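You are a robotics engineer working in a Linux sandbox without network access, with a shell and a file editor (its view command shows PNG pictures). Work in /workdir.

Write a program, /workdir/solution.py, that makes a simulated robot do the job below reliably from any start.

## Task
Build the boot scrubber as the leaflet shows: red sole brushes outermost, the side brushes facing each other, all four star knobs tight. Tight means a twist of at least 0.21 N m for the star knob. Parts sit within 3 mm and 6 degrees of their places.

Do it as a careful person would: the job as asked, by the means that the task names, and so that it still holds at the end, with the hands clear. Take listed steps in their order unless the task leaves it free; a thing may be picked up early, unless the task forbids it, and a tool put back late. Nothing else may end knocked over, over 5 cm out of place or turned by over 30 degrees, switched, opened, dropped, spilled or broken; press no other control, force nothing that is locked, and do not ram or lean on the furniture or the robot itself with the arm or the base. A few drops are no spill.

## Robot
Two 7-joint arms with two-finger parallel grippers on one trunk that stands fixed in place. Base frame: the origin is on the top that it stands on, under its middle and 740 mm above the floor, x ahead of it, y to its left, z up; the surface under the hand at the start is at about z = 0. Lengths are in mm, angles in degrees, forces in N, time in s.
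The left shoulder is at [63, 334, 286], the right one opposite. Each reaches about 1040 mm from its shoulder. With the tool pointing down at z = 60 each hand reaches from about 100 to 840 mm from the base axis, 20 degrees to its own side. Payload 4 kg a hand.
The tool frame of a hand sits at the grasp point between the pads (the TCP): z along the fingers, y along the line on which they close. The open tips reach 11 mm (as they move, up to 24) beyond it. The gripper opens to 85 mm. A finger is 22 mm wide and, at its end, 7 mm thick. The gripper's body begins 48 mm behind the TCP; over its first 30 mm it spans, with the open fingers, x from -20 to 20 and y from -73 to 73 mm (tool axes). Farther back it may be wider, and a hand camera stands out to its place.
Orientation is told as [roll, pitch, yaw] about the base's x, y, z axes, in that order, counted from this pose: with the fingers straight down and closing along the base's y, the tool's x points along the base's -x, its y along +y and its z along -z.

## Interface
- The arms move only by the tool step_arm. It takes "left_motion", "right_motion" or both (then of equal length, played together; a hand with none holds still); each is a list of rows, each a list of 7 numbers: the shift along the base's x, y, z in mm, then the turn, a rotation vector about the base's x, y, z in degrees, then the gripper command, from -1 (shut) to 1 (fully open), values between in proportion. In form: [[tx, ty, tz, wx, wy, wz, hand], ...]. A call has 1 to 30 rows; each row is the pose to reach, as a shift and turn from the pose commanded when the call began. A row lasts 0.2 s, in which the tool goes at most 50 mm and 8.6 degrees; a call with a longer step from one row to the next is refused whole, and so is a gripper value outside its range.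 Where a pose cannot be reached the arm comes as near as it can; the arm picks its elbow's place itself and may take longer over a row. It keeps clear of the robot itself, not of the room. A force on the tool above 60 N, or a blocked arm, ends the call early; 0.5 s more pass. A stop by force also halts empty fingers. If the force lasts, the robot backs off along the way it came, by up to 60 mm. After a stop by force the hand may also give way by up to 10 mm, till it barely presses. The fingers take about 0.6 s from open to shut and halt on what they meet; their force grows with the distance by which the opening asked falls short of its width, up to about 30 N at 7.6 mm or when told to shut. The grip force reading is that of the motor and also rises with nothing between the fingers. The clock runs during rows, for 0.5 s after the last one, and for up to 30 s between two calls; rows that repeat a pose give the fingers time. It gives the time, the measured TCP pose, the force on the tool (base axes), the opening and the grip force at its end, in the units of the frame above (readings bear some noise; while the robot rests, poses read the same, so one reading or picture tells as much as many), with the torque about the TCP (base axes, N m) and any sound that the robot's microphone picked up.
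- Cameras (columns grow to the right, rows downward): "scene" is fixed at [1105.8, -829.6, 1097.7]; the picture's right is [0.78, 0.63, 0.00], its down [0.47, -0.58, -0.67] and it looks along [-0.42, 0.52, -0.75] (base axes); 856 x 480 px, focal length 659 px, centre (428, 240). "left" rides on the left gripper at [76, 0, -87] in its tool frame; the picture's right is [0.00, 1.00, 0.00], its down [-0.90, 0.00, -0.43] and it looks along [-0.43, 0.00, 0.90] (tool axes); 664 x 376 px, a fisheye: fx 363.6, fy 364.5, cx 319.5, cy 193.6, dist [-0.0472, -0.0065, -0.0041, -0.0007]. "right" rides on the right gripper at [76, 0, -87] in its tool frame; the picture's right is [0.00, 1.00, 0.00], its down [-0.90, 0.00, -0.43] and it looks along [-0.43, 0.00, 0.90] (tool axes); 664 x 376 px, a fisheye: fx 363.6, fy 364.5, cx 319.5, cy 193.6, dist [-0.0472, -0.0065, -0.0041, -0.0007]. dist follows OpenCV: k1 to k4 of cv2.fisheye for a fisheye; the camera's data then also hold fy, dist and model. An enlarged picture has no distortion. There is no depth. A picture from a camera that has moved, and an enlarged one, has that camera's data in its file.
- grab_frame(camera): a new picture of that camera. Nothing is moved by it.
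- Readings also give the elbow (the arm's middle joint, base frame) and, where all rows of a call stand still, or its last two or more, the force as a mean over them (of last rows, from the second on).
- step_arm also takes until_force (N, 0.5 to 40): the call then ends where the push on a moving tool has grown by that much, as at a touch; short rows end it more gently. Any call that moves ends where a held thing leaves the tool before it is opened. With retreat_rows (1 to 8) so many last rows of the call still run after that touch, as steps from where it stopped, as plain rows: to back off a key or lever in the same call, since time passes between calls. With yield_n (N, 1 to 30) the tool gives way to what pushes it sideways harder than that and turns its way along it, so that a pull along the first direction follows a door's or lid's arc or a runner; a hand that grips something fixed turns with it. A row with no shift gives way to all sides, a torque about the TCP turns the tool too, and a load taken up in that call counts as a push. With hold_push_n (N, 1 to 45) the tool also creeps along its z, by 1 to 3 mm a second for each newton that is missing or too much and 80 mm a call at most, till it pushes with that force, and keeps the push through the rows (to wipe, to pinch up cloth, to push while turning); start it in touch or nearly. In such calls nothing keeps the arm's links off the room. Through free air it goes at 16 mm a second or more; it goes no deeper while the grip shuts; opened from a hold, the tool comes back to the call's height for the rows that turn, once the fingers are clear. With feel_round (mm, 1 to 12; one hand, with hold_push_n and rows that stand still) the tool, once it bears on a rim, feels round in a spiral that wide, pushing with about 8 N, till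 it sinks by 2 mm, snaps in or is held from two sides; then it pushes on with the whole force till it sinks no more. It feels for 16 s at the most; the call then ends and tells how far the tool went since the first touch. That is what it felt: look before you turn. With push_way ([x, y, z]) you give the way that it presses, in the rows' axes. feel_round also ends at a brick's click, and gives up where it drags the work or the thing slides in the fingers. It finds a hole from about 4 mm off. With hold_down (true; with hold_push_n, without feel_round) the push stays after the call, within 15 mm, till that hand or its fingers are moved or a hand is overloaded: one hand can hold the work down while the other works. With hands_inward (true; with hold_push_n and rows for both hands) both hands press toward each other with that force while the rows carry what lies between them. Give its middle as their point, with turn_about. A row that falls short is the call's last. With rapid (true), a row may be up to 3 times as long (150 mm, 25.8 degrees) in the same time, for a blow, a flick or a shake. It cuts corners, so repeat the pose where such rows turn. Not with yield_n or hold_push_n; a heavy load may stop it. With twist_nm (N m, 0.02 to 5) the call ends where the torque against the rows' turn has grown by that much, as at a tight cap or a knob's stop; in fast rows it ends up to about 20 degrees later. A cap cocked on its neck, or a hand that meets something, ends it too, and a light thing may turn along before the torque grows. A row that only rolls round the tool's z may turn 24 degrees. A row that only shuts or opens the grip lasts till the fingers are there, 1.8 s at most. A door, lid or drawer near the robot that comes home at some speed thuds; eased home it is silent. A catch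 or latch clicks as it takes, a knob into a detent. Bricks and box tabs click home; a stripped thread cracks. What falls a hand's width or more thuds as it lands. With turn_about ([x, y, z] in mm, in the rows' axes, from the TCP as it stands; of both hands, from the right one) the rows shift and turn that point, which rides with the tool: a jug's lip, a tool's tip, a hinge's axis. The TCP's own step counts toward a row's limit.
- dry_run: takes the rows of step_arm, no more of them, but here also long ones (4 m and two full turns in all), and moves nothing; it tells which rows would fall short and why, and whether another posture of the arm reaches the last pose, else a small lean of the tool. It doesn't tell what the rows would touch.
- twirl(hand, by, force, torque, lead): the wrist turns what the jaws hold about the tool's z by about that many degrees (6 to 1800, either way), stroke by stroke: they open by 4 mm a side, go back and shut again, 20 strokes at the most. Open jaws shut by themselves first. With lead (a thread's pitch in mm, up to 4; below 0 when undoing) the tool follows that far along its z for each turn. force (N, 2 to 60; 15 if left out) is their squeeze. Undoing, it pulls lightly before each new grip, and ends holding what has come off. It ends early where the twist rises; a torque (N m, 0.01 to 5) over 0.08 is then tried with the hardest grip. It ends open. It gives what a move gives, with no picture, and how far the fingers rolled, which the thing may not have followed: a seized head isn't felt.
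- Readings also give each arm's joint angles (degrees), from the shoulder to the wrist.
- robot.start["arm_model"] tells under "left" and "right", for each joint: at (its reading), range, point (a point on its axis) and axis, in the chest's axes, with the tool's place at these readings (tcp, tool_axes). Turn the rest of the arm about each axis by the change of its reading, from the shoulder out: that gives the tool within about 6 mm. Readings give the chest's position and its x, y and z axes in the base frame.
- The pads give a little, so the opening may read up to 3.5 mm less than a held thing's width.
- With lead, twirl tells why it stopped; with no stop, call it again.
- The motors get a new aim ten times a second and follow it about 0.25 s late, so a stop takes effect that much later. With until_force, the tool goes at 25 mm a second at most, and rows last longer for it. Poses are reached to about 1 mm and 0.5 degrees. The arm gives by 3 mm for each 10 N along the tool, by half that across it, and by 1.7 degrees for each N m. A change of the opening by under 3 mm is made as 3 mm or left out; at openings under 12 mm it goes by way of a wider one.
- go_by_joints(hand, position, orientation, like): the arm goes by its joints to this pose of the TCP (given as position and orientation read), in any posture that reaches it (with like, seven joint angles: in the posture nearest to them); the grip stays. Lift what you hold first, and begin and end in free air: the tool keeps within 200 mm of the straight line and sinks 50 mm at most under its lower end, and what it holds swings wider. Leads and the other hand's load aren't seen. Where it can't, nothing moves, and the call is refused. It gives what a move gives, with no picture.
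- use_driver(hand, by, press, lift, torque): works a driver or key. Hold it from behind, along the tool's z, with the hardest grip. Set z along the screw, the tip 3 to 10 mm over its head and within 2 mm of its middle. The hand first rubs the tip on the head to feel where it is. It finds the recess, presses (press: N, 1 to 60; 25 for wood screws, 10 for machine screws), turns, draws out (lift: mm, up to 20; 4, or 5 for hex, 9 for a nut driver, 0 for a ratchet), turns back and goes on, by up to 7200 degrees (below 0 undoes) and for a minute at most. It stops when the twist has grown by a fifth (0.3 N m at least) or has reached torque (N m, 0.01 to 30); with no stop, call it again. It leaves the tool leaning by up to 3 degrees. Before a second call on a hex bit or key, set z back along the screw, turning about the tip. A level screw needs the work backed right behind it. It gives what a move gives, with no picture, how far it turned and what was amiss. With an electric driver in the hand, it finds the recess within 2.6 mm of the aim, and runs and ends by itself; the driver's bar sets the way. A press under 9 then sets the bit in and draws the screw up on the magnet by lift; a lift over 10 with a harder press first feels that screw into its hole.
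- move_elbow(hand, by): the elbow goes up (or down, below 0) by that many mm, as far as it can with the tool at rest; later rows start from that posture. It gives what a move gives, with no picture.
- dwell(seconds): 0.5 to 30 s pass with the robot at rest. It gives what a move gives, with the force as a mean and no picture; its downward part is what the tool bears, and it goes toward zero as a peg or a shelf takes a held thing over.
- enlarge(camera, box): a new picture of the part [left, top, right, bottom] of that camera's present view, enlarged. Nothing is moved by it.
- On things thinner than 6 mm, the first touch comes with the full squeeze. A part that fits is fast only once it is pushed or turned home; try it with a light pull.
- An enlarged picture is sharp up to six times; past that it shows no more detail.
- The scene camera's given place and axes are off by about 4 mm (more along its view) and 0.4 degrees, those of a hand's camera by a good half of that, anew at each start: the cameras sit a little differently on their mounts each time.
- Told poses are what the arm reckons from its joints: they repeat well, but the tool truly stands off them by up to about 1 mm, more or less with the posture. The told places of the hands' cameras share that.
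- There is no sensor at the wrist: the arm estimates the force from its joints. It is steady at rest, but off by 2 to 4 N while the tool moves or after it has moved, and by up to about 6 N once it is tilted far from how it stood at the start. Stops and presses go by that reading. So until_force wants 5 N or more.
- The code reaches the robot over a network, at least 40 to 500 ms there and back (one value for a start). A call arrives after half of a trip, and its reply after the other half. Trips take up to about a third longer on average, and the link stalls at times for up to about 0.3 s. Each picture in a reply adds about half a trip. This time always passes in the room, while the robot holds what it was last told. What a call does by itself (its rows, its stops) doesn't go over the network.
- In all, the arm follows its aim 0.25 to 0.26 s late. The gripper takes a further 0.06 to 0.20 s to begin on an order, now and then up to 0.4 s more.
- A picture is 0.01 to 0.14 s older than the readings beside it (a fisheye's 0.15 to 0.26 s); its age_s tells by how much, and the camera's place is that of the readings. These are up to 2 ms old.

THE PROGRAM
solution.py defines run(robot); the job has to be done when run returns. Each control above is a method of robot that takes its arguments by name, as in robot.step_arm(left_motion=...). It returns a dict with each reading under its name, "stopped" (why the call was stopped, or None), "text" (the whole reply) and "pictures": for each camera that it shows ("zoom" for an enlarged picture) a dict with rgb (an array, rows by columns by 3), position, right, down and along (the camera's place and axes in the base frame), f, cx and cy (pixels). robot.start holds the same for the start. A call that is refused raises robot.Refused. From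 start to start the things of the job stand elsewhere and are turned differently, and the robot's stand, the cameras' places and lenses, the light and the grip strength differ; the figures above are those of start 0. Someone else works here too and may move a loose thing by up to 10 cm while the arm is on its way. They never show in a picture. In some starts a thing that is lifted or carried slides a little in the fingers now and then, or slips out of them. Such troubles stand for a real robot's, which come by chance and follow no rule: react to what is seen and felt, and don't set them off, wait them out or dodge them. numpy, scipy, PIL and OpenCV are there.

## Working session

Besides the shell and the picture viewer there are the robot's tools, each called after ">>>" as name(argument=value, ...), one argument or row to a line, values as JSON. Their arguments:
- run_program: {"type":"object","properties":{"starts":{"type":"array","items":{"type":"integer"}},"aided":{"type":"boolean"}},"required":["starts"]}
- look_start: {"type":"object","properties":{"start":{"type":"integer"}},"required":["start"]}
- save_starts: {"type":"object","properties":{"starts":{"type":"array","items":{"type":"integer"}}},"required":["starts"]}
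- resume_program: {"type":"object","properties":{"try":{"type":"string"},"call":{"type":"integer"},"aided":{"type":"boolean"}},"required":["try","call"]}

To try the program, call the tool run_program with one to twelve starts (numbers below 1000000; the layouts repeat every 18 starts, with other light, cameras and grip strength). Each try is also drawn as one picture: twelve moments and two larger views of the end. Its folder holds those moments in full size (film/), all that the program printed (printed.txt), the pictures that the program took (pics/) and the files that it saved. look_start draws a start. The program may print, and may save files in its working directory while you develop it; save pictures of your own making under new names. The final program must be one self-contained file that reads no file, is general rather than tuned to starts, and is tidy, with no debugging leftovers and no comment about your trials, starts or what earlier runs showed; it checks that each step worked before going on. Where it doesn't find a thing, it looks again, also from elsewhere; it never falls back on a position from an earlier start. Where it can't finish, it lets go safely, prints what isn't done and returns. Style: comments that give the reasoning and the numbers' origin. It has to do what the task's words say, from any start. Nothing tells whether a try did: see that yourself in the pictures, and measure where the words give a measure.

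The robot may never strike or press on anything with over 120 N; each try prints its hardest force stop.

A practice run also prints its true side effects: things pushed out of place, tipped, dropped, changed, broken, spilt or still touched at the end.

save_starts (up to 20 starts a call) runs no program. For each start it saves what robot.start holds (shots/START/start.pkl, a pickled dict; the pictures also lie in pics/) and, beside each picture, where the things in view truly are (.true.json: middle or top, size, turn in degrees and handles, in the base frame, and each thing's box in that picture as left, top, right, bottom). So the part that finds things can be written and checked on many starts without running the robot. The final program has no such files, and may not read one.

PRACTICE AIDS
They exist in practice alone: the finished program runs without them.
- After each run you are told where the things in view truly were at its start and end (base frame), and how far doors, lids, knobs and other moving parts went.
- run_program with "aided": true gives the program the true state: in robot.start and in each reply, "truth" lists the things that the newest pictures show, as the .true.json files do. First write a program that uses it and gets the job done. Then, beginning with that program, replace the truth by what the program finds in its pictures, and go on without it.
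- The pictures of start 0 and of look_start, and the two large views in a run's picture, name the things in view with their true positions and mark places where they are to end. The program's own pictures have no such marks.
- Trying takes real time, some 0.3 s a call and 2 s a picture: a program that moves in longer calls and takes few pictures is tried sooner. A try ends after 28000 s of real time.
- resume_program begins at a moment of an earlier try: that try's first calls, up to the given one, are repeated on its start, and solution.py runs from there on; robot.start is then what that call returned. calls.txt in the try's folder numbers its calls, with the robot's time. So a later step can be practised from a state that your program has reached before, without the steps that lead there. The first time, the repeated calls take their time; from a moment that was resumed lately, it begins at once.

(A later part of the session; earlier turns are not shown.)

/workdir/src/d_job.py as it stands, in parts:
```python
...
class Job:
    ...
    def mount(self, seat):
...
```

>>> run_program(
  starts=[0,2,3,4,5,6,7,8],
)

```text
start 0: the program ran to its end; ended at 393 s after 234 calls; force stops 0; side effects: scrub scraper0 is still touched; picture: runs/012_start0/film.png
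truly, at the start (base frame, mm): scrubber plate middle [537.0, -67.0, 53.0], turned 91.0 degrees; red sole brush middle [588.0, -330.0, 24.0], turned 91.0 degrees; black sole brush middle [646.0, -330.0, 24.0], turned 91.0 degrees; black sole brush middle [472.0, -331.0, 24.0], turned 91.0 degrees; red sole brush middle [530.0, -331.0, 24.0], turned 91.0 degrees; scraper bar middle [416.0, -335.0, 27.0], turned 91.0 degrees; clamp bar middle [658.0, 210.0, 17.0], turned 90.0 degrees; side brush middle [528.0, 210.0, 23.0], turned 90.0 degrees; scraper bar middle [376.0, -335.0, 27.0], turned 91.0 degrees; clamp bar middle [604.0, 210.0, 17.0], turned 90.0 degrees; side brush middle [428.0, 210.0, 23.0], turned 90.0 degrees; spacer sleeve middle [641.0, -480.0, 20.0], turned 91.0 degrees; spacer sleeve middle [571.0, -480.0, 20.0], turned 91.0 degrees; spacer sleeve middle [501.0, -481.0, 20.0], turned 91.0 degrees; spacer sleeve middle [431.0, -482.0, 20.0], turned 91.0 degrees; star knob middle [648.0, 368.0, 14.0], turned 90.0 degrees
truly, at the end (base frame, mm): scrubber plate middle [537.0, -67.0, 53.0], turned 91.0 degrees; red sole brush middle [606.0, -66.0, 28.0], turned 91.0 degrees; black sole brush middle [514.0, -66.0, 28.0], turned 91.0 degrees; black sole brush middle [560.0, -66.0, 28.0], turned 91.0 degrees; red sole brush middle [469.0, -68.0, 28.0], turned 91.0 degrees; scraper bar middle [660.0, -67.0, 46.0], turned 91.0 degrees; clamp bar middle [658.0, 210.0, 17.0], turned 90.0 degrees; side brush middle [528.0, 210.0, 23.0], turned 90.0 degrees; scraper bar middle [377.0, -335.0, 27.0], turned 91.0 degrees; clamp bar middle [604.0, 210.0, 17.0], turned 90.0 degrees; side brush middle [428.0, 210.0, 23.0], turned 90.0 degrees; spacer sleeve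 middle [641.0, -480.0, 20.0], turned 91.0 degrees; spacer sleeve middle [571.0, -480.0, 20.0], turned 91.0 degrees; spacer sleeve middle [501.0, -481.0, 20.0], turned 91.0 degrees; spacer sleeve middle [431.0, -482.0, 20.0], turned 91.0 degrees; star knob middle [648.0, 368.0, 14.0], turned 90.0 degrees
4: the scraper bar has slid in the fingers
4: the scraper bar has slid in the fingers
4: the scraper bar has slid in the fingers
4: the scraper bar has slid in the fingers
4: the scraper bar has slid in the fingers
4: the scraper bar has slid in the fingers
the scraper bar couldn't be fitted
done 4 calls 234 clock 392.4 real 529 cpu 13

start 2: the program ran to its end; ended at 439 s after 255 calls; force stops 0; side effects: scrub scraper0 is still touched; picture: runs/012_start2/film.png
truly, at the start (base frame, mm): scrubber plate middle [615.0, -12.0, 53.0], turned 92.0 degrees; red sole brush middle [662.0, -310.0, 24.0], turned 86.0 degrees; black sole brush middle [720.0, -314.0, 24.0], turned 86.0 degrees; black sole brush middle [546.0, -302.0, 24.0], turned 86.0 degrees; red sole brush middle [604.0, -306.0, 24.0], turned 86.0 degrees; scraper bar middle [490.0, -301.0, 27.0], turned 86.0 degrees; clamp bar middle [711.0, 288.0, 17.0], turned 93.0 degrees; side brush middle [581.0, 281.0, 23.0], turned 93.0 degrees; scraper bar middle [450.0, -298.0, 27.0], turned 86.0 degrees; clamp bar middle [657.0, 285.0, 17.0], turned 93.0 degrees; side brush middle [482.0, 275.0, 23.0], turned 93.0 degrees; spacer sleeve middle [702.0, -463.0, 20.0], turned 86.0 degrees; spacer sleeve middle [632.0, -458.0, 20.0], turned 86.0 degrees; spacer sleeve middle [563.0, -454.0, 20.0], turned 86.0 degrees; spacer sleeve middle [493.0, -449.0, 20.0], turned 86.0 degrees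; star knob middle [692.0, 446.0, 14.0], turned 93.0 degrees
truly, at the end (base frame, mm): scrubber plate middle [615.0, -12.0, 53.0], turned 92.0 degrees; red sole brush middle [547.0, -15.0, 28.0], turned 92.0 degrees; black sole brush middle [593.0, -13.0, 28.0], turned 92.0 degrees; black sole brush middle [639.0, -11.0, 28.0], turned 92.0 degrees; red sole brush middle [684.0, -10.0, 28.0], turned 92.0 degrees; scraper bar middle [492.0, -17.0, 43.0], turned 92.0 degrees; clamp bar middle [711.0, 288.0, 17.0], turned 93.0 degrees; side brush middle [581.0, 281.0, 23.0], turned 93.0 degrees; scraper bar middle [738.0, -8.0, 31.0], turned 92.0 degrees; clamp bar middle [657.0, 285.0, 17.0], turned 93.0 degrees; side brush middle [482.0, 275.0, 23.0], turned 93.0 degrees; spacer sleeve middle [700.0, -463.0, 20.0], turned 86.0 degrees; spacer sleeve middle [630.0, -458.0, 20.0], turned 86.0 degrees; spacer sleeve middle [560.0, -453.0, 20.0], turned 86.0 degrees; spacer sleeve middle [491.0, -449.0, 20.0], turned 86.0 degrees; star knob middle [692.0, 446.0, 14.0], turned 93.0 degrees
5: the scraper bar has slid in the fingers
5: the scraper bar has slid in the fingers
5: the scraper bar has slid in the fingers
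5: the scraper bar has slid in the fingers
5: the scraper bar has slid in the fingers
5: the scraper bar has slid in the fingers
the scraper bar couldn't be fitted
done 5 calls 255 clock 438.4 real 592 cpu 13

start 3: the program ran to its end; ended at 355 s after 154 calls; force stops 0; side effects: scrub scraper0 is still touched; picture: runs/012_start3/film.png
truly, at the start (base frame, mm): scrubber plate middle [570.0, 40.0, 53.0], turned 91.0 degrees; red sole brush middle [607.0, -259.0, 24.0], turned 89.0 degrees; black sole brush middle [665.0, -260.0, 24.0], turned 89.0 degrees; black sole brush middle [491.0, -257.0, 24.0], turned 89.0 degrees; red sole brush middle [549.0, -258.0, 24.0], turned 89.0 degrees; scraper bar middle [435.0, -259.0, 27.0], turned 89.0 degrees; clamp bar middle [670.0, 336.0, 17.0], turned 91.0 degrees; side brush middle [540.0, 334.0, 23.0], turned 91.0 degrees; scraper bar middle [395.0, -258.0, 27.0], turned 89.0 degrees; clamp bar middle [616.0, 335.0, 17.0], turned 91.0 degrees; side brush middle [440.0, 333.0, 23.0], turned 91.0 degrees; spacer sleeve middle [655.0, -410.0, 20.0], turned 89.0 degrees; spacer sleeve middle [585.0, -409.0, 20.0], turned 89.0 degrees; spacer sleeve middle [515.0, -407.0, 20.0], turned 89.0 degrees; spacer sleeve middle [445.0, -406.0, 20.0], turned 89.0 degrees; star knob middle [657.0, 494.0, 14.0], turned 91.0 degrees
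truly, at the end (base frame, mm): scrubber plate middle [570.0, 40.0, 53.0], turned 91.0 degrees; red sole brush middle [638.0, 41.0, 28.0], turned 91.0 degrees; black sole brush middle [593.0, 40.0, 28.0], turned 91.0 degrees; black sole brush middle [461.0, -262.0, 24.0], turned 89.0 degrees; red sole brush middle [549.0, -258.0, 24.0], turned 89.0 degrees; scraper bar middle [435.0, -259.0, 27.0], turned 89.0 degrees; clamp bar middle [670.0, 336.0, 17.0], turned 91.0 degrees; side brush middle [540.0, 334.0, 23.0], turned 91.0 degrees; scraper bar middle [395.0, -258.0, 27.0], turned 89.0 degrees; clamp bar middle [616.0, 335.0, 17.0], turned 91.0 degrees; side brush middle [440.0, 333.0, 23.0], turned 91.0 degrees; spacer sleeve middle [655.0, -410.0, 20.0], turned 89.0 degrees; spacer sleeve middle [585.0, -409.0, 20.0], turned 89.0 degrees; spacer sleeve middle [515.0, -407.0, 20.0], turned 89.0 degrees; spacer sleeve middle [445.0, -406.0, 20.0], turned 89.0 degrees; star knob middle [657.0, 494.0, 14.0], turned 91.0 degrees
1: the fingers met something on the way to the black sole brush
2: the fingers met something on the way to the black sole brush
2: the fingers met something on the way to the black sole brush
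2: the fingers met something on the way to the black sole brush
2: the fingers met something on the way to the black sole brush
2: the fingers met something on the way to the black sole brush
2: the fingers met something on the way to the black sole brush
the black sole brush couldn't be fitted
done 2 calls 154 clock 355.2 real 375 cpu 32

start 4: the program ran to its end; ended at 1642 s after 608 calls; force stops 0; side effects: none; picture: runs/012_start4/film.png
truly, at the start (base frame, mm): scrubber plate middle [491.0, -10.0, 53.0], turned 95.0 degrees; red sole brush middle [541.0, -283.0, 24.0], turned 91.0 degrees; black sole brush middle [599.0, -282.0, 24.0], turned 91.0 degrees; black sole brush middle [425.0, -285.0, 24.0], turned 91.0 degrees; red sole brush middle [483.0, -284.0, 24.0], turned 91.0 degrees; scraper bar middle [369.0, -289.0, 27.0], turned 91.0 degrees; clamp bar middle [618.0, 275.0, 17.0], turned 90.0 degrees; side brush middle [488.0, 274.0, 23.0], turned 90.0 degrees; scraper bar middle [329.0, -290.0, 27.0], turned 91.0 degrees; clamp bar middle [564.0, 274.0, 17.0], turned 90.0 degrees; side brush middle [388.0, 273.0, 23.0], turned 90.0 degrees; spacer sleeve middle [594.0, -432.0, 20.0], turned 91.0 degrees; spacer sleeve middle [524.0, -434.0, 20.0], turned 91.0 degrees; spacer sleeve middle [454.0, -435.0, 20.0], turned 91.0 degrees; spacer sleeve middle [384.0, -436.0, 20.0], turned 91.0 degrees; star knob middle [606.0, 432.0, 14.0], turned 90.0 degrees
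truly, at the end (base frame, mm): scrubber plate middle [491.0, -10.0, 53.0], turned 95.0 degrees; red sole brush middle [560.0, -4.0, 28.0], turned 95.0 degrees; black sole brush middle [468.0, -12.0, 28.0], turned 95.0 degrees; black sole brush middle [514.0, -8.0, 28.0], turned 95.0 degrees; red sole brush middle [422.0, -16.0, 28.0], turned 95.0 degrees; scraper bar middle [368.0, -21.0, 31.0], turned 95.0 degrees; clamp bar middle [483.0, 82.0, 27.0], turned -175.0 degrees; side brush middle [497.0, -86.0, 79.0], turned 5.0 degrees; scraper bar middle [613.0, 1.0, 31.0], turned 95.0 degrees; clamp bar middle [500.0, -102.0, 27.0], turned -175.0 degrees; side brush middle [484.0, 67.0, 79.0], turned -175.0 degrees; spacer sleeve middle [383.0, 74.0, 46.0], turned 44.0 degrees; spacer sleeve middle [599.0, -93.0, 46.0], turned 17.0 degrees; spacer sleeve middle [582.0, 91.0, 46.0], turned 33.0 degrees; spacer sleeve middle [399.0, -111.0, 46.0], turned 22.0 degrees; star knob middle [606.0, 432.0, 14.0], turned 90.0 degrees
13: the side brush has slid in the fingers
17: the right hand ended 11 mm short (None)
17: the plate isn't to be seen
17: the plate isn't to be seen
17: the plate isn't to be seen
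17: the plate isn't to be seen
17: the plate isn't to be seen
the star knob couldn't be fitted
done 17 calls 608 clock 1640.8 real 2789 cpu 49

start 5: the program ran to its end; ended at 449 s after 217 calls; force stops 0; side effects: scrub sole0 is still touched; picture: runs/012_start5/film.png
truly, at the start (base frame, mm): scrubber plate middle [458.0, 45.0, 53.0], turned 90.0 degrees; red sole brush middle [563.0, -236.0, 24.0], turned 88.0 degrees; black sole brush middle [621.0, -238.0, 24.0], turned 88.0 degrees; black sole brush middle [447.0, -233.0, 24.0], turned 88.0 degrees; red sole brush middle [505.0, -235.0, 24.0], turned 88.0 degrees; scraper bar middle [391.0, -235.0, 27.0], turned 88.0 degrees; clamp bar middle [608.0, 310.0, 17.0], turned 90.0 degrees; side brush middle [478.0, 310.0, 23.0], turned 90.0 degrees; scraper bar middle [351.0, -234.0, 27.0], turned 88.0 degrees; clamp bar middle [554.0, 310.0, 17.0], turned 90.0 degrees; side brush middle [378.0, 310.0, 23.0], turned 90.0 degrees; spacer sleeve middle [610.0, -388.0, 20.0], turned 88.0 degrees; spacer sleeve middle [540.0, -386.0, 20.0], turned 88.0 degrees; spacer sleeve middle [470.0, -384.0, 20.0], turned 88.0 degrees; spacer sleeve middle [400.0, -382.0, 20.0], turned 88.0 degrees; star knob middle [598.0, 468.0, 14.0], turned 90.0 degrees
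truly, at the end (base frame, mm): scrubber plate middle [458.0, 45.0, 53.0], turned 90.0 degrees; red sole brush middle [563.0, -236.0, 24.0], turned 88.0 degrees; black sole brush middle [600.0, -260.0, 24.0], turned 88.0 degrees; black sole brush middle [482.0, 46.0, 34.0], turned 90.0 degrees; red sole brush middle [528.0, 44.0, 28.0], turned 90.0 degrees; scraper bar middle [391.0, -235.0, 27.0], turned 88.0 degrees; clamp bar middle [608.0, 310.0, 17.0], turned 90.0 degrees; side brush middle [478.0, 310.0, 23.0], turned 90.0 degrees; scraper bar middle [351.0, -234.0, 27.0], turned 88.0 degrees; clamp bar middle [554.0, 310.0, 17.0], turned 90.0 degrees; side brush middle [378.0, 310.0, 23.0], turned 90.0 degrees; spacer sleeve middle [610.0, -388.0, 20.0], turned 88.0 degrees; spacer sleeve middle [540.0, -386.0, 20.0], turned 88.0 degrees; spacer sleeve middle [470.0, -384.0, 20.0], turned 88.0 degrees; spacer sleeve middle [400.0, -382.0, 20.0], turned 88.0 degrees; star knob middle [598.0, 468.0, 14.0], turned 90.0 degrees
0: the plate isn't where it was
1: the black sole brush sticks on the way down
1: the fingers met something on the way to the black sole brush
NOT SEEN SEATED black sole brush
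2: the fingers met something on the way to the black sole brush
2: the fingers met something on the way to the black sole brush
2: the fingers met something on the way to the black sole brush
2: the fingers met something on the way to the black sole brush
2: the fingers met something on the way to the black sole brush
2: the fingers met something on the way to the black sole brush
the black sole brush couldn't be fitted
done 2 calls 217 clock 448.5 real 506 cpu 35

start 6: the program ran to its end; ended at 2115 s after 752 calls; force stops 0; side effects: none; picture: runs/012_start6/film.png
truly, at the start (base frame, mm): scrubber plate middle [465.0, -6.0, 53.0], turned 86.0 degrees; red sole brush middle [552.0, -284.0, 24.0], turned 94.0 degrees; black sole brush middle [609.0, -280.0, 24.0], turned 94.0 degrees; black sole brush middle [436.0, -291.0, 24.0], turned 94.0 degrees; red sole brush middle [494.0, -287.0, 24.0], turned 94.0 degrees; scraper bar middle [380.0, -298.0, 27.0], turned 94.0 degrees; clamp bar middle [614.0, 263.0, 17.0], turned 88.0 degrees; side brush middle [484.0, 267.0, 23.0], turned 88.0 degrees; scraper bar middle [340.0, -301.0, 27.0], turned 94.0 degrees; clamp bar middle [560.0, 265.0, 17.0], turned 88.0 degrees; side brush middle [384.0, 270.0, 23.0], turned 88.0 degrees; spacer sleeve middle [612.0, -430.0, 20.0], turned 94.0 degrees; spacer sleeve middle [542.0, -435.0, 20.0], turned 94.0 degrees; spacer sleeve middle [473.0, -439.0, 20.0], turned 94.0 degrees; spacer sleeve middle [403.0, -444.0, 20.0], turned 94.0 degrees; star knob middle [609.0, 421.0, 14.0], turned 88.0 degrees
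truly, at the end (base frame, mm): scrubber plate middle [466.0, -5.0, 53.0], turned 85.0 degrees; red sole brush middle [397.0, 1.0, 28.0], turned 85.0 degrees; black sole brush middle [443.0, -4.0, 28.0], turned 85.0 degrees; black sole brush middle [488.0, -8.0, 28.0], turned 85.0 degrees; red sole brush middle [534.0, -11.0, 28.0], turned 85.0 degrees; scraper bar middle [589.0, -15.0, 31.0], turned 85.0 degrees; clamp bar middle [474.0, 87.0, 27.0], turned 175.0 degrees; side brush middle [460.0, -82.0, 79.0], turned -5.0 degrees; scraper bar middle [344.0, 5.0, 31.0], turned 85.0 degrees; clamp bar middle [460.0, -98.0, 27.0], turned 176.0 degrees; side brush middle [472.0, 71.0, 79.0], turned 175.0 degrees; spacer sleeve middle [359.0, -89.0, 46.0], turned 49.0 degrees; spacer sleeve middle [573.0, 79.0, 46.0], turned 52.0 degrees; spacer sleeve middle [374.0, 96.0, 46.0], turned 67.0 degrees; spacer sleeve middle [559.0, -106.0, 46.0], turned 23.0 degrees; star knob middle [558.0, -106.0, 106.0], turned -125.0 degrees
5: the scraper bar has slid in the fingers
5: the scraper bar has slid in the fingers
5: the scraper bar has slid in the fingers
5: the scraper bar has slid in the fingers
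7: the clamp bar has slid in the fingers
13: the side brush has slid in the fingers
13: the side brush sticks on the way down
13: the side brush sticks on the way down
13: the fingers met something on the way to the side brush
done 18 calls 752 clock 2114.8 real 3924 cpu 38

start 7: the program ran to its end; ended at 1660 s after 635 calls; force stops 0; side effects: none; picture: runs/012_start7/film.png
truly, at the start (base frame, mm): scrubber plate middle [516.0, -10.0, 53.0], turned 84.0 degrees; red sole brush middle [564.0, -290.0, 24.0], turned 91.0 degrees; black sole brush middle [622.0, -290.0, 24.0], turned 91.0 degrees; black sole brush middle [448.0, -292.0, 24.0], turned 91.0 degrees; red sole brush middle [506.0, -291.0, 24.0], turned 91.0 degrees; scraper bar middle [392.0, -296.0, 27.0], turned 91.0 degrees; clamp bar middle [619.0, 282.0, 17.0], turned 91.0 degrees; side brush middle [489.0, 279.0, 23.0], turned 91.0 degrees; scraper bar middle [352.0, -297.0, 27.0], turned 91.0 degrees; clamp bar middle [565.0, 280.0, 17.0], turned 91.0 degrees; side brush middle [389.0, 277.0, 23.0], turned 91.0 degrees; spacer sleeve middle [618.0, -440.0, 20.0], turned 91.0 degrees; spacer sleeve middle [548.0, -441.0, 20.0], turned 91.0 degrees; spacer sleeve middle [478.0, -442.0, 20.0], turned 91.0 degrees; spacer sleeve middle [408.0, -443.0, 20.0], turned 91.0 degrees; star knob middle [606.0, 439.0, 14.0], turned 91.0 degrees
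truly, at the end (base frame, mm): scrubber plate middle [516.0, -10.0, 53.0], turned 84.0 degrees; red sole brush middle [586.0, -16.0, 28.0], turned 84.0 degrees; black sole brush middle [539.0, -12.0, 28.0], turned 84.0 degrees; black sole brush middle [494.0, -7.0, 28.0], turned 84.0 degrees; red sole brush middle [448.0, -2.0, 28.0], turned 84.0 degrees; scraper bar middle [394.0, 3.0, 31.0], turned 84.0 degrees; clamp bar middle [508.0, -102.0, 27.0], turned 174.0 degrees; side brush middle [525.0, 66.0, 79.0], turned 174.0 degrees; scraper bar middle [639.0, -22.0, 31.0], turned 84.0 degrees; clamp bar middle [525.0, 83.0, 27.0], turned 174.0 degrees; side brush middle [510.0, -86.0, 79.0], turned -6.0 degrees; spacer sleeve middle [408.0, -92.0, 46.0], turned 44.0 degrees; spacer sleeve middle [626.0, 72.0, 46.0], turned 44.0 degrees; spacer sleeve middle [427.0, 92.0, 46.0], turned 66.0 degrees; spacer sleeve middle [607.0, -113.0, 46.0], turned 31.0 degrees; star knob middle [427.0, 93.0, 105.0], turned -140.0 degrees
2: the black sole brush has slipped from the fingers
12: the left hand ended 294 mm short (stopped in row 4 (left hand): the held thing left the tool; the commanded pose is now the measured one)
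12: the fingers met something on the way to the side brush
16: no loose star knob is to be seen within reach
16: the plate isn't to be seen
16: the plate isn't to be seen
16: the plate isn't to be seen
16: the plate isn't to be seen
16: no loose star knob is to be seen within reach
the star knob couldn't be fitted
done 16 calls 635 clock 1659.2 real 2484 cpu 55

start 8: the program ran to its end; ended at 694 s after 431 calls; force stops 0; side effects: scrub bar0 is still touched; picture: runs/012_start8/film.png
truly, at the start (base frame, mm): scrubber plate middle [513.0, -13.0, 53.0], turned -92.0 degrees; red sole brush middle [550.0, -286.0, 24.0], turned 88.0 degrees; black sole brush middle [608.0, -288.0, 24.0], turned 88.0 degrees; black sole brush middle [434.0, -281.0, 24.0], turned 88.0 degrees; red sole brush middle [492.0, -283.0, 24.0], turned 88.0 degrees; scraper bar middle [378.0, -282.0, 27.0], turned 88.0 degrees; clamp bar middle [608.0, 260.0, 17.0], turned 90.0 degrees; side brush middle [478.0, 260.0, 23.0], turned 90.0 degrees; scraper bar middle [338.0, -280.0, 27.0], turned 88.0 degrees; clamp bar middle [554.0, 260.0, 17.0], turned 90.0 degrees; side brush middle [378.0, 260.0, 23.0], turned 90.0 degrees; spacer sleeve middle [595.0, -437.0, 20.0], turned 88.0 degrees; spacer sleeve middle [525.0, -435.0, 20.0], turned 88.0 degrees; spacer sleeve middle [455.0, -432.0, 20.0], turned 88.0 degrees; spacer sleeve middle [385.0, -429.0, 20.0], turned 88.0 degrees; star knob middle [598.0, 418.0, 14.0], turned 90.0 degrees
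truly, at the end (base frame, mm): scrubber plate middle [513.0, -13.0, 53.0], turned -92.0 degrees; red sole brush middle [445.0, -12.0, 28.0], turned 88.0 degrees; black sole brush middle [491.0, -13.0, 28.0], turned 88.0 degrees; black sole brush middle [537.0, -15.0, 28.0], turned 88.0 degrees; red sole brush middle [583.0, -16.0, 28.0], turned 88.0 degrees; scraper bar middle [637.0, -17.0, 31.0], turned 88.0 degrees; clamp bar middle [513.0, -110.0, 120.0], turned 178.0 degrees; side brush middle [478.0, 260.0, 23.0], turned 90.0 degrees; scraper bar middle [391.0, -10.0, 31.0], turned 88.0 degrees; clamp bar middle [554.0, 260.0, 17.0], turned 90.0 degrees; side brush middle [378.0, 260.0, 23.0], turned 90.0 degrees; spacer sleeve middle [595.0, -437.0, 20.0], turned 88.0 degrees; spacer sleeve middle [525.0, -435.0, 20.0], turned 88.0 degrees; spacer sleeve middle [455.0, -432.0, 20.0], turned 88.0 degrees; spacer sleeve middle [385.0, -429.0, 20.0], turned 88.0 degrees; star knob middle [598.0, 418.0, 14.0], turned 90.0 degrees
4: the scraper bar has slid in the fingers
4: the scraper bar has slid in the fingers
6: the clamp bar doesn't go in
6: the clamp bar doesn't go in
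6: the clamp bar doesn't go in
6: the clamp bar doesn't go in
6: the clamp bar doesn't go in
6: the clamp bar doesn't go in
the clamp bar couldn't be fitted
done 6 calls 431 clock 694.1 real 978 cpu 22
```

```bash
cd /workdir; cat > h.sh <<'E'
#!/bin/sh
# h.sh run seat : held lines and troubles for one seat
awk -v s="#$2]" '/>> install/{f=index($0,s)} f' runs/$1/log.txt | grep -E "${3:-HELD|!!|sits}" | grep -v '!! mount.*\(slid\|slipped\|as it was\)' | sed -e 's/  */ /g; s/\[ /[/g; s/step_ //; s/on plate //; s/HELD [a-z ]*pic//; s/slide //; s/ q7 -\?[0-9]*//; s/\] \[[-0-9., ]*\] w/] w/; s/-0\.0 /0 /g; s/-\?0\. /0 /g' | cut -c1-${4:-150}
E
chmod +x h.sh; ./h.sh 012_start0 4 | head -16; echo; ./h.sh 012_start2 5 | head -8; echo;  ./h.sh 012_start6 5 | tail -12; for r in 0 2 4 6 7 8; do grep "sits \[scraper" runs/012_start$r/log.txt | sed -e 's/  */ /g; s/.*pic//' ; done
```

```text
 122 [-0.1 -0.1 0 0 0 0.1] <0.1 3.9 145.1 r-0.2 p-0.2 y90.3> q [0.97 0.45] w 4.8
 124 [0 0 0 0 0 0.1] <122.6 -1.0 47.6 r0 p-0.1 y89.9> q [1. 0.45] w 4.8
 127 [-0.7 0 0 0 0 -0.1] <123.1 -1.5 24.2 r-0.1 p0.1 y89.8> q [0.91 0.45] w 4.8
 !! watch the scraper bar has slid in the fingers
 129 [-1.4 0 0 0 0 -0.2] <122.9 -2.2 19.8 r-0.1 p-0.2 y89.8> q [0.94 0.45] w 4.8
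 145 [-0.1 -0.2 0 0 0 0.3] <0.0 4.6 145.4 r-0.3 p-0.2 y90.0> q [0.97 0.45] w 4.8
 147 [0 -0.2 0 0 0 0.3] <123.0 -0.7 47.4 r-0.3 p-0.2 y90.0> q [1. 0.45] w 4.8
 !! watch the scraper bar has slid in the fingers
 150 [-0.8 -0.2 0 0 0 0.2] <123.0 -1.5 24.4 r-0.3 p0.1 y89.9> q [0.94 0.45] w 4.8
 166 [-0.1 -0.1 0 0 0 0.2] <0.3 3.3 145.8 r-0.2 p0.0 y90.0> q [1. 0.45] w 4.8
 168 [-0.1 -0.1 0 0 0 0.1] <123.2 -1.5 47.8 r-0.2 p0.0 y89.9> q [0.97 0.45] w 4.8
 !! watch the scraper bar has slid in the fingers
 171 [-0.8 -0.1 0 0 0 0 ] <123.0 -2.1 23.5 r-0.2 p0.3 y89.8> q [0.94 0.45] w 4.8
 187 [-0.1 -0.2 0 0 0 0.2] <0 4.6 145.7 r-0.4 p-0.3 y90.0> q [0.94 0.45] w 4.8
 189 [0 -0.1 0 0 0 0.1] <123.0 -1.0 48.0 r-0.4 p-0.2 y90.0> q [1. 0.45] w 4.8
 !! watch the scraper bar has slid in the fingers

 142 [0 -0.3 0 0 0 0.4] <0.9 5.0 146.3 r-0.1 p-0.3 y90.2> q [1. 0.45] w 4.8
 144 [0 -0.2 0 0 0 0.2] <-122.1 -1.0 47.6 r0.0 p-0.1 y90.0> q [0.91 0.45] w 4.8
 147 [-0.6 -0.5 0 0 0 0.7] <-122.2 -0.4 24.5 r0.0 p0.1 y90.5> q [0.91 0.45] w 4.8
 !! watch the scraper bar has slid in the fingers
 149 [-1.3 -0.5 0 0 0 0.8] <-122.0 -1.9 20.0 r0 p-0.1 y90.3> q [0.91 0.45] w 4.8
 165 [0 -0.2 0 0 0 0.3] <1.4 4.4 145.8 r-0.3 p-0.1 y90.2> q [1. 0.45] w 4.8
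 167 [0 -0.2 0 0 0 0.3] <-122.0 -1.0 47.5 r-0.3 p-0.1 y90.2> q [0.94 0.45] w 4.8
 !! watch the scraper bar has slid in the fingers

 190 [-0.1 -0.3 0 0 0 0.3] <0.1 3.7 145.8 r0 p-0.1 y90.4> q [1. 0.46] w 4.8
 192 [-0.1 -0.3 0 0 0 0.3] <-124.1 0.3 47.8 r0.1 p-0.2 y89.9> q [0.94 0.46] w 4.8
 195 [-0.3 -0.2 0 0 0 0.1] <-123.0 0.2 25.5 r-0.2 p-0.7 y89.9> q [0.94 0.46] w 5.1
 !! watch the scraper bar has slid in the fingers
 197 [-1.1 0.1 0 0 0 -0.3] <-123.0 -0.9 21.3 r-0.1 p-0.2 y89.6> q [0.94 0.45] w 4.8
 !! watch the scraper bar has slid in the fingers
 213 [-1.9 0 0 0 0 -0.1] <-1.3 2.8 145.4 r0.2 p-0.2 y90.2> q [0.94 0.43] w 4.8
 229 [-0.1 -0.3 0 0 0 0.3] <-1.4 3.1 146.2 r0.3 p-0.3 y90.6> q [1. 0.46] w 4.8
 231 [-0.1 -0.3 0 0 0 0.3] <-123.6 0.3 47.6 r0 p0.1 y90.1> q [0.91 0.46] w 4.8
 234 [-0.1 -0.2 0 0 0 0.3] <-123.1 -0.3 23.7 r-0.1 p0.3 y90.1> q [1. 0.46] w 4.8
 236 [-0.1 -0.2 0 0 0 0.4] <-123.2 -0.2 9.2 r0.1 p0.1 y90.0> q [1. 0.46] w 5.1
 sits [scraper bar#5] -> True pic241 [[0.22 0.07 -0.23 0 0 0.25] 0.99]
133 [[-0.73 -0.44 -0.05 0. -0. -0.07] 1.00]
133 [[ 0.58 -0.42 -0.23 0. 0. -0.03] 1.00]
153 [[ 0.15 0.14 -0.12 -0. 0. -0.08] 1.00]
135 [[ 0.48 -0.33 -0.18 0. 0. -0.09] 1.00]
241 [[ 0.22 0.07 -0.23 0. 0. 0.25] 0.99]
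149 [[ 1.41 -0.44 0.13 0. 0. -0.03] 0.99]
170 [[ 0.8 -0.69 -0.36 0. 0. 0.18] 1.00]
175 [[ 0.24 -0.86 0.72 0. 0. -0. ] 1.00]
195 [[-0.4 -0.62 -0.02 0. 0. -0.03] 1.00]
```

```bash
cd /workdir && ls && wc -l src/*.py && cat src/a_model.py
```

```text
build.sh
dev
dv.py
h.sh
kin.py
l.sh
m.py
mont.py
pics
runs
shots
solution.py
src
start0
v.py
  209 src/a_model.py
  252 src/b_vision.py
  163 src/c_arm.py
  391 src/d_job.py
 1015 total
"""Builds the boot scrubber in the order of its leaflet.

Steps: four sole brushes on the pins (red outermost), two scrapers in their slots, then on the
studs two clamp bars, four sleeves, two side brushes (bristles inward) and four star knobs.

Every part goes through the same round: find it, measure it from close by, take it, measure how
it lies in the fingers, measure the plate, lower it by feel, let go, and look whether it sits.
The fits leave about 1.5 mm, so each hand camera is first calibrated on the plate.

Units: mm, degrees, N. A pose is a 4 x 4 matrix. A part's own frame has its origin in the middle
of its underside, x along its length and z up.
"""
from dataclasses import dataclass, replace

import cv2
import numpy as np
from scipy.spatial.transform import Rotation


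class Trouble(Exception):
    """A step didn't work; the message says what was seen or felt."""


# ---------------------------------------------------------------------------------- poses

def pose(x=0.0, y=0.0, z=0.0, yaw=0.0, pitch=0.0, roll=0.0):
    T = np.eye(4)
    T[:3, :3] = Rotation.from_euler('xyz', [roll, pitch, yaw], degrees=True).as_matrix()
    T[:3, 3] = x, y, z
    return T


def motion(step):
    """The pose for a shift (3 numbers) and a rotation vector (3 numbers)."""
    T = np.eye(4)
    T[:3, :3] = Rotation.from_rotvec(step[3:6], degrees=True).as_matrix()
    T[:3, 3] = step[:3]
    return T


def steps_of(T):
    """The inverse of motion()."""
    return np.r_[T[:3, 3], Rotation.from_matrix(T[:3, :3]).as_rotvec(degrees=True)]


def inv(T):
    return np.linalg.inv(T)


def apply(T, points):
    return np.asarray(points, float) @ T[:3, :3].T + T[:3, 3]


def raised(T, dz):
    return pose(z=dz) @ T


def heading(T):
    """The turn about the vertical, read from the y axis, which a lean leaves level."""
    return np.degrees(np.arctan2(-T[0, 1], T[1, 1])) % 360


def wrapped(angle, period=360):
    return (angle + period / 2) % period - period / 2


def slant(T):
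    return np.degrees(np.arccos(min(1.0, abs(T[2, 2]))))


# ---------------------------------------------------------------------------------- the robot

DOWN = np.diag([-1.0, 1.0, -1.0, 1.0])  # the tool's axes at orientation [0, 0, 0]
LEAN = 25.5  # a hand camera looks this far off the tool's z; leant so, it looks straight down
FULL_OPEN = 85.0
CARRY = 162.0


def tool(x, y, z, yaw, lean=0.0):
    """A tool pose. At yaw 180 the camera is on the far side; a lean lifts the camera."""
    return pose(x, y, z, yaw, lean) @ DOWN


def tip_reach(opening):
    """How far the tips pass the TCP: they swing on 57 mm links, from 11 mm (open) to 24 mm."""
    return np.sqrt(57.0 ** 2 - ((opening - 12.4) / 2) ** 2) - 33.0


def finger_boxes(opening):
    """Boxes (low, high corner; tool frame) round the fingers, their links and the palm."""
    tip, half = tip_reach(opening), opening / 2
    boxes = [([-21, -40, -150], [21, 40, -48])]
    for side in (-1, 1):
        for x, y_in, y_out, z in ((13, half - 1, half + 15, tip + 2), (21, half - 6, 78, tip - 36)):
            ys = sorted([side * y_in, side * y_out])
            boxes.append(([-x, ys[0], -60], [x, ys[1], z]))
    return boxes


# ---------------------------------------------------------------------------------- the parts
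# An edge model has one row for each point: place (3), outward normal (3), sign, weight. Sign 1
# means brighter inside the outline, -1 darker, 0 either. All sizes were measured in enlarged
# pictures of the parts.

def circle(x, y, z, radius, sign, weight=1.0, count=20):
    a = np.arange(count) * 2 * np.pi / count
    return np.array([[x + radius * c, y + radius * s, z, c, s, 0, sign, weight]
                     for c, s in zip(np.cos(a), np.sin(a))])


def line(start, end, z, sign, weight=1.0, spacing=4.0):
    """Points along an edge that has the outside on its right."""
    start, way = np.array(start, float), np.subtract(end, start)
    length = np.linalg.norm(way)
    count = max(2, round(length / spacing))
    return np.array([[*(start + way * (k + 0.5) / count), z, way[1] / length, -way[0] / length, 0,
                      sign, weight] for k in range(count)])


def rectangle(length, width, z, sign, weight=1.0, spacing=4.0, end_spacing=2.0):
    a, b = length / 2, width / 2
    return np.vstack([line((-a, -b), (a, -b), z, sign, weight, spacing),
                      line((a, b), (-a, b), z, sign, weight, spacing),
                      line((a, 1 - b), (a, b - 1), z, sign, weight, end_spacing),
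                      line((-a, b - 1), (-a, 1 - b), z, sign, weight, end_spacing)])


def star(tip, notch, z, sign):
    """The outline of the knob's seven lobes."""
    corners = [(r * np.cos(k * np.pi / 7), r * np.sin(k * np.pi / 7))
               for k, r in enumerate([tip, notch] * 7 + [tip])]
    return np.vstack([line(a, b, z, sign, spacing=2.0) for a, b in zip(corners, corners[1:])])


def bar(length, width, z, hole_x, hole_radius):
    return np.vstack([rectangle(length, width, z, 1),
                      circle(-hole_x, 0, z, hole_radius, -1), circle(hole_x, 0, z, hole_radius, -1)])


@dataclass(eq=False)
class Kind:
    name: str
    edges: np.ndarray
    low: tuple           # corners of the box round it
    high: tuple
    period: float        # it looks the same after this turn; 0 if at any turn
    tips: float          # how far over its underside the finger tips end
    offset: float = 0.0  # the pads take it this far toward the camera's end, to show that end
    rest: float = 5.0    # height of its underside where it waits: the tray's floor is 5 mm thick
    leans: tuple = (LEAN, 33.0, 15.0, 40.0)  # the others serve where the first is out of reach
    quality: float = 0.7  # this share of its outline must lie on edges

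    @property
    def top(self):
        """The height of the face whose edges are measured."""
        return float(np.median(self.edges[:, 2]))

    @property
    def width(self):
        return self.high[1] - self.low[1]

    @property
    def round(self):
        return self.period < 90


SOLE_EDGES = bar(209.7, 27.7, 14, 93, 3.8)
RED = Kind('red sole brush', SOLE_EDGES, (-105, -14, 0), (105, 14, 38), 180, tips=2.5, offset=14)
BLACK = replace(RED, name='black sole brush')
SCRAPER = Kind('scraper bar', rectangle(128.6, 4.2, 44, 1, end_spacing=0.4),
               (-65, -2.5, 0), (65, 2.5, 44), 180, tips=18, offset=5)
CLAMP = Kind('clamp bar', bar(225.4, 23.4, 8, 100, 5.1), (-113, -12, 0), (113, 12, 8), 180,
             tips=-4, offset=16, rest=13)
SLEEVE = Kind('spacer sleeve', np.vstack([circle(0, 0, 30, 9.9, 0, count=36),
                                          circle(0, 0, 30, 4.5, -1)]),
              (-10, -10, 0), (10, 10, 30), 0, tips=9, offset=3)
SIDE = Kind('side brush', bar(225.7, 29.7, 36, 100, 4.9), (-113, -15, 0), (113, 49, 36), 360,
            tips=9, offset=22)
KNOB = Kind('star knob', star(14.9, 12.7, 18, 0), (-16, -16, 0), (16, 16, 18), 360 / 7, tips=4,
            leans=(0.0,), quality=0.55)

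# The plate's frame lies on the table, with x along the rows of pins.
PIN_TOP, SLOT_TOP, STUD_TOP, BRISTLE_TOP = 19.0, 30.0, 105.0, 47.0
STUDS = [(x, y) for y in (93, -93) for x in (100, -100)]
PIN_EDGES = np.vstack([circle(x, y, PIN_TOP, 2.2, 1, count=12)
                       for x in (69, 23, -23, -69) for y in (-93, 93)])
STUD_EDGES = np.vstack([circle(x, y, STUD_TOP, 3.05, 1) for x, y in STUDS])
PLATE = Kind('plate', rectangle(270, 240, 7.7, -1, spacing=10, end_spacing=10),
             (-135, -120, 0), (135, 120, 8), 180, tips=0, rest=0.0, quality=0.45)


@dataclass(eq=False)
class Seat:
    kind: Kind
    pose: np.ndarray     # in the plate's frame
    entry: float         # height of the underside at which it meets its pins, slots or studs
    release: float = 0.0  # the fingers let go this far over the seat


# The leaflet's steps. Each height is the one before plus that part's thickness. The fingers must
# stay over the sole bristles, so clamp bars and sleeves slide the last bit down their studs.
SEATS = (
    [Seat(kind, pose(x, 0, 9, 90), PIN_TOP)
     for kind, x in ((RED, 69), (BLACK, 23), (BLACK, -23), (RED, -69))]
    + [Seat(SCRAPER, pose(x, 0, 9, 90), SLOT_TOP) for x in (123, -123)]
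    + [Seat(CLAMP, pose(0, y, 23), STUD_TOP, BRISTLE_TOP + 2 - CLAMP.tips - 23) for y in (-93, 93)]
    + [Seat(SLEEVE, pose(x, y, 31), STUD_TOP, BRISTLE_TOP + 2 - SLEEVE.tips - 31) for x, y in STUDS]
    + [Seat(SIDE, pose(0, y, 61, yaw), STUD_TOP) for y, yaw in ((-93, 0), (93, 180))]
    + [Seat(KNOB, pose(x, y, 97), STUD_TOP) for x, y in STUDS])
```

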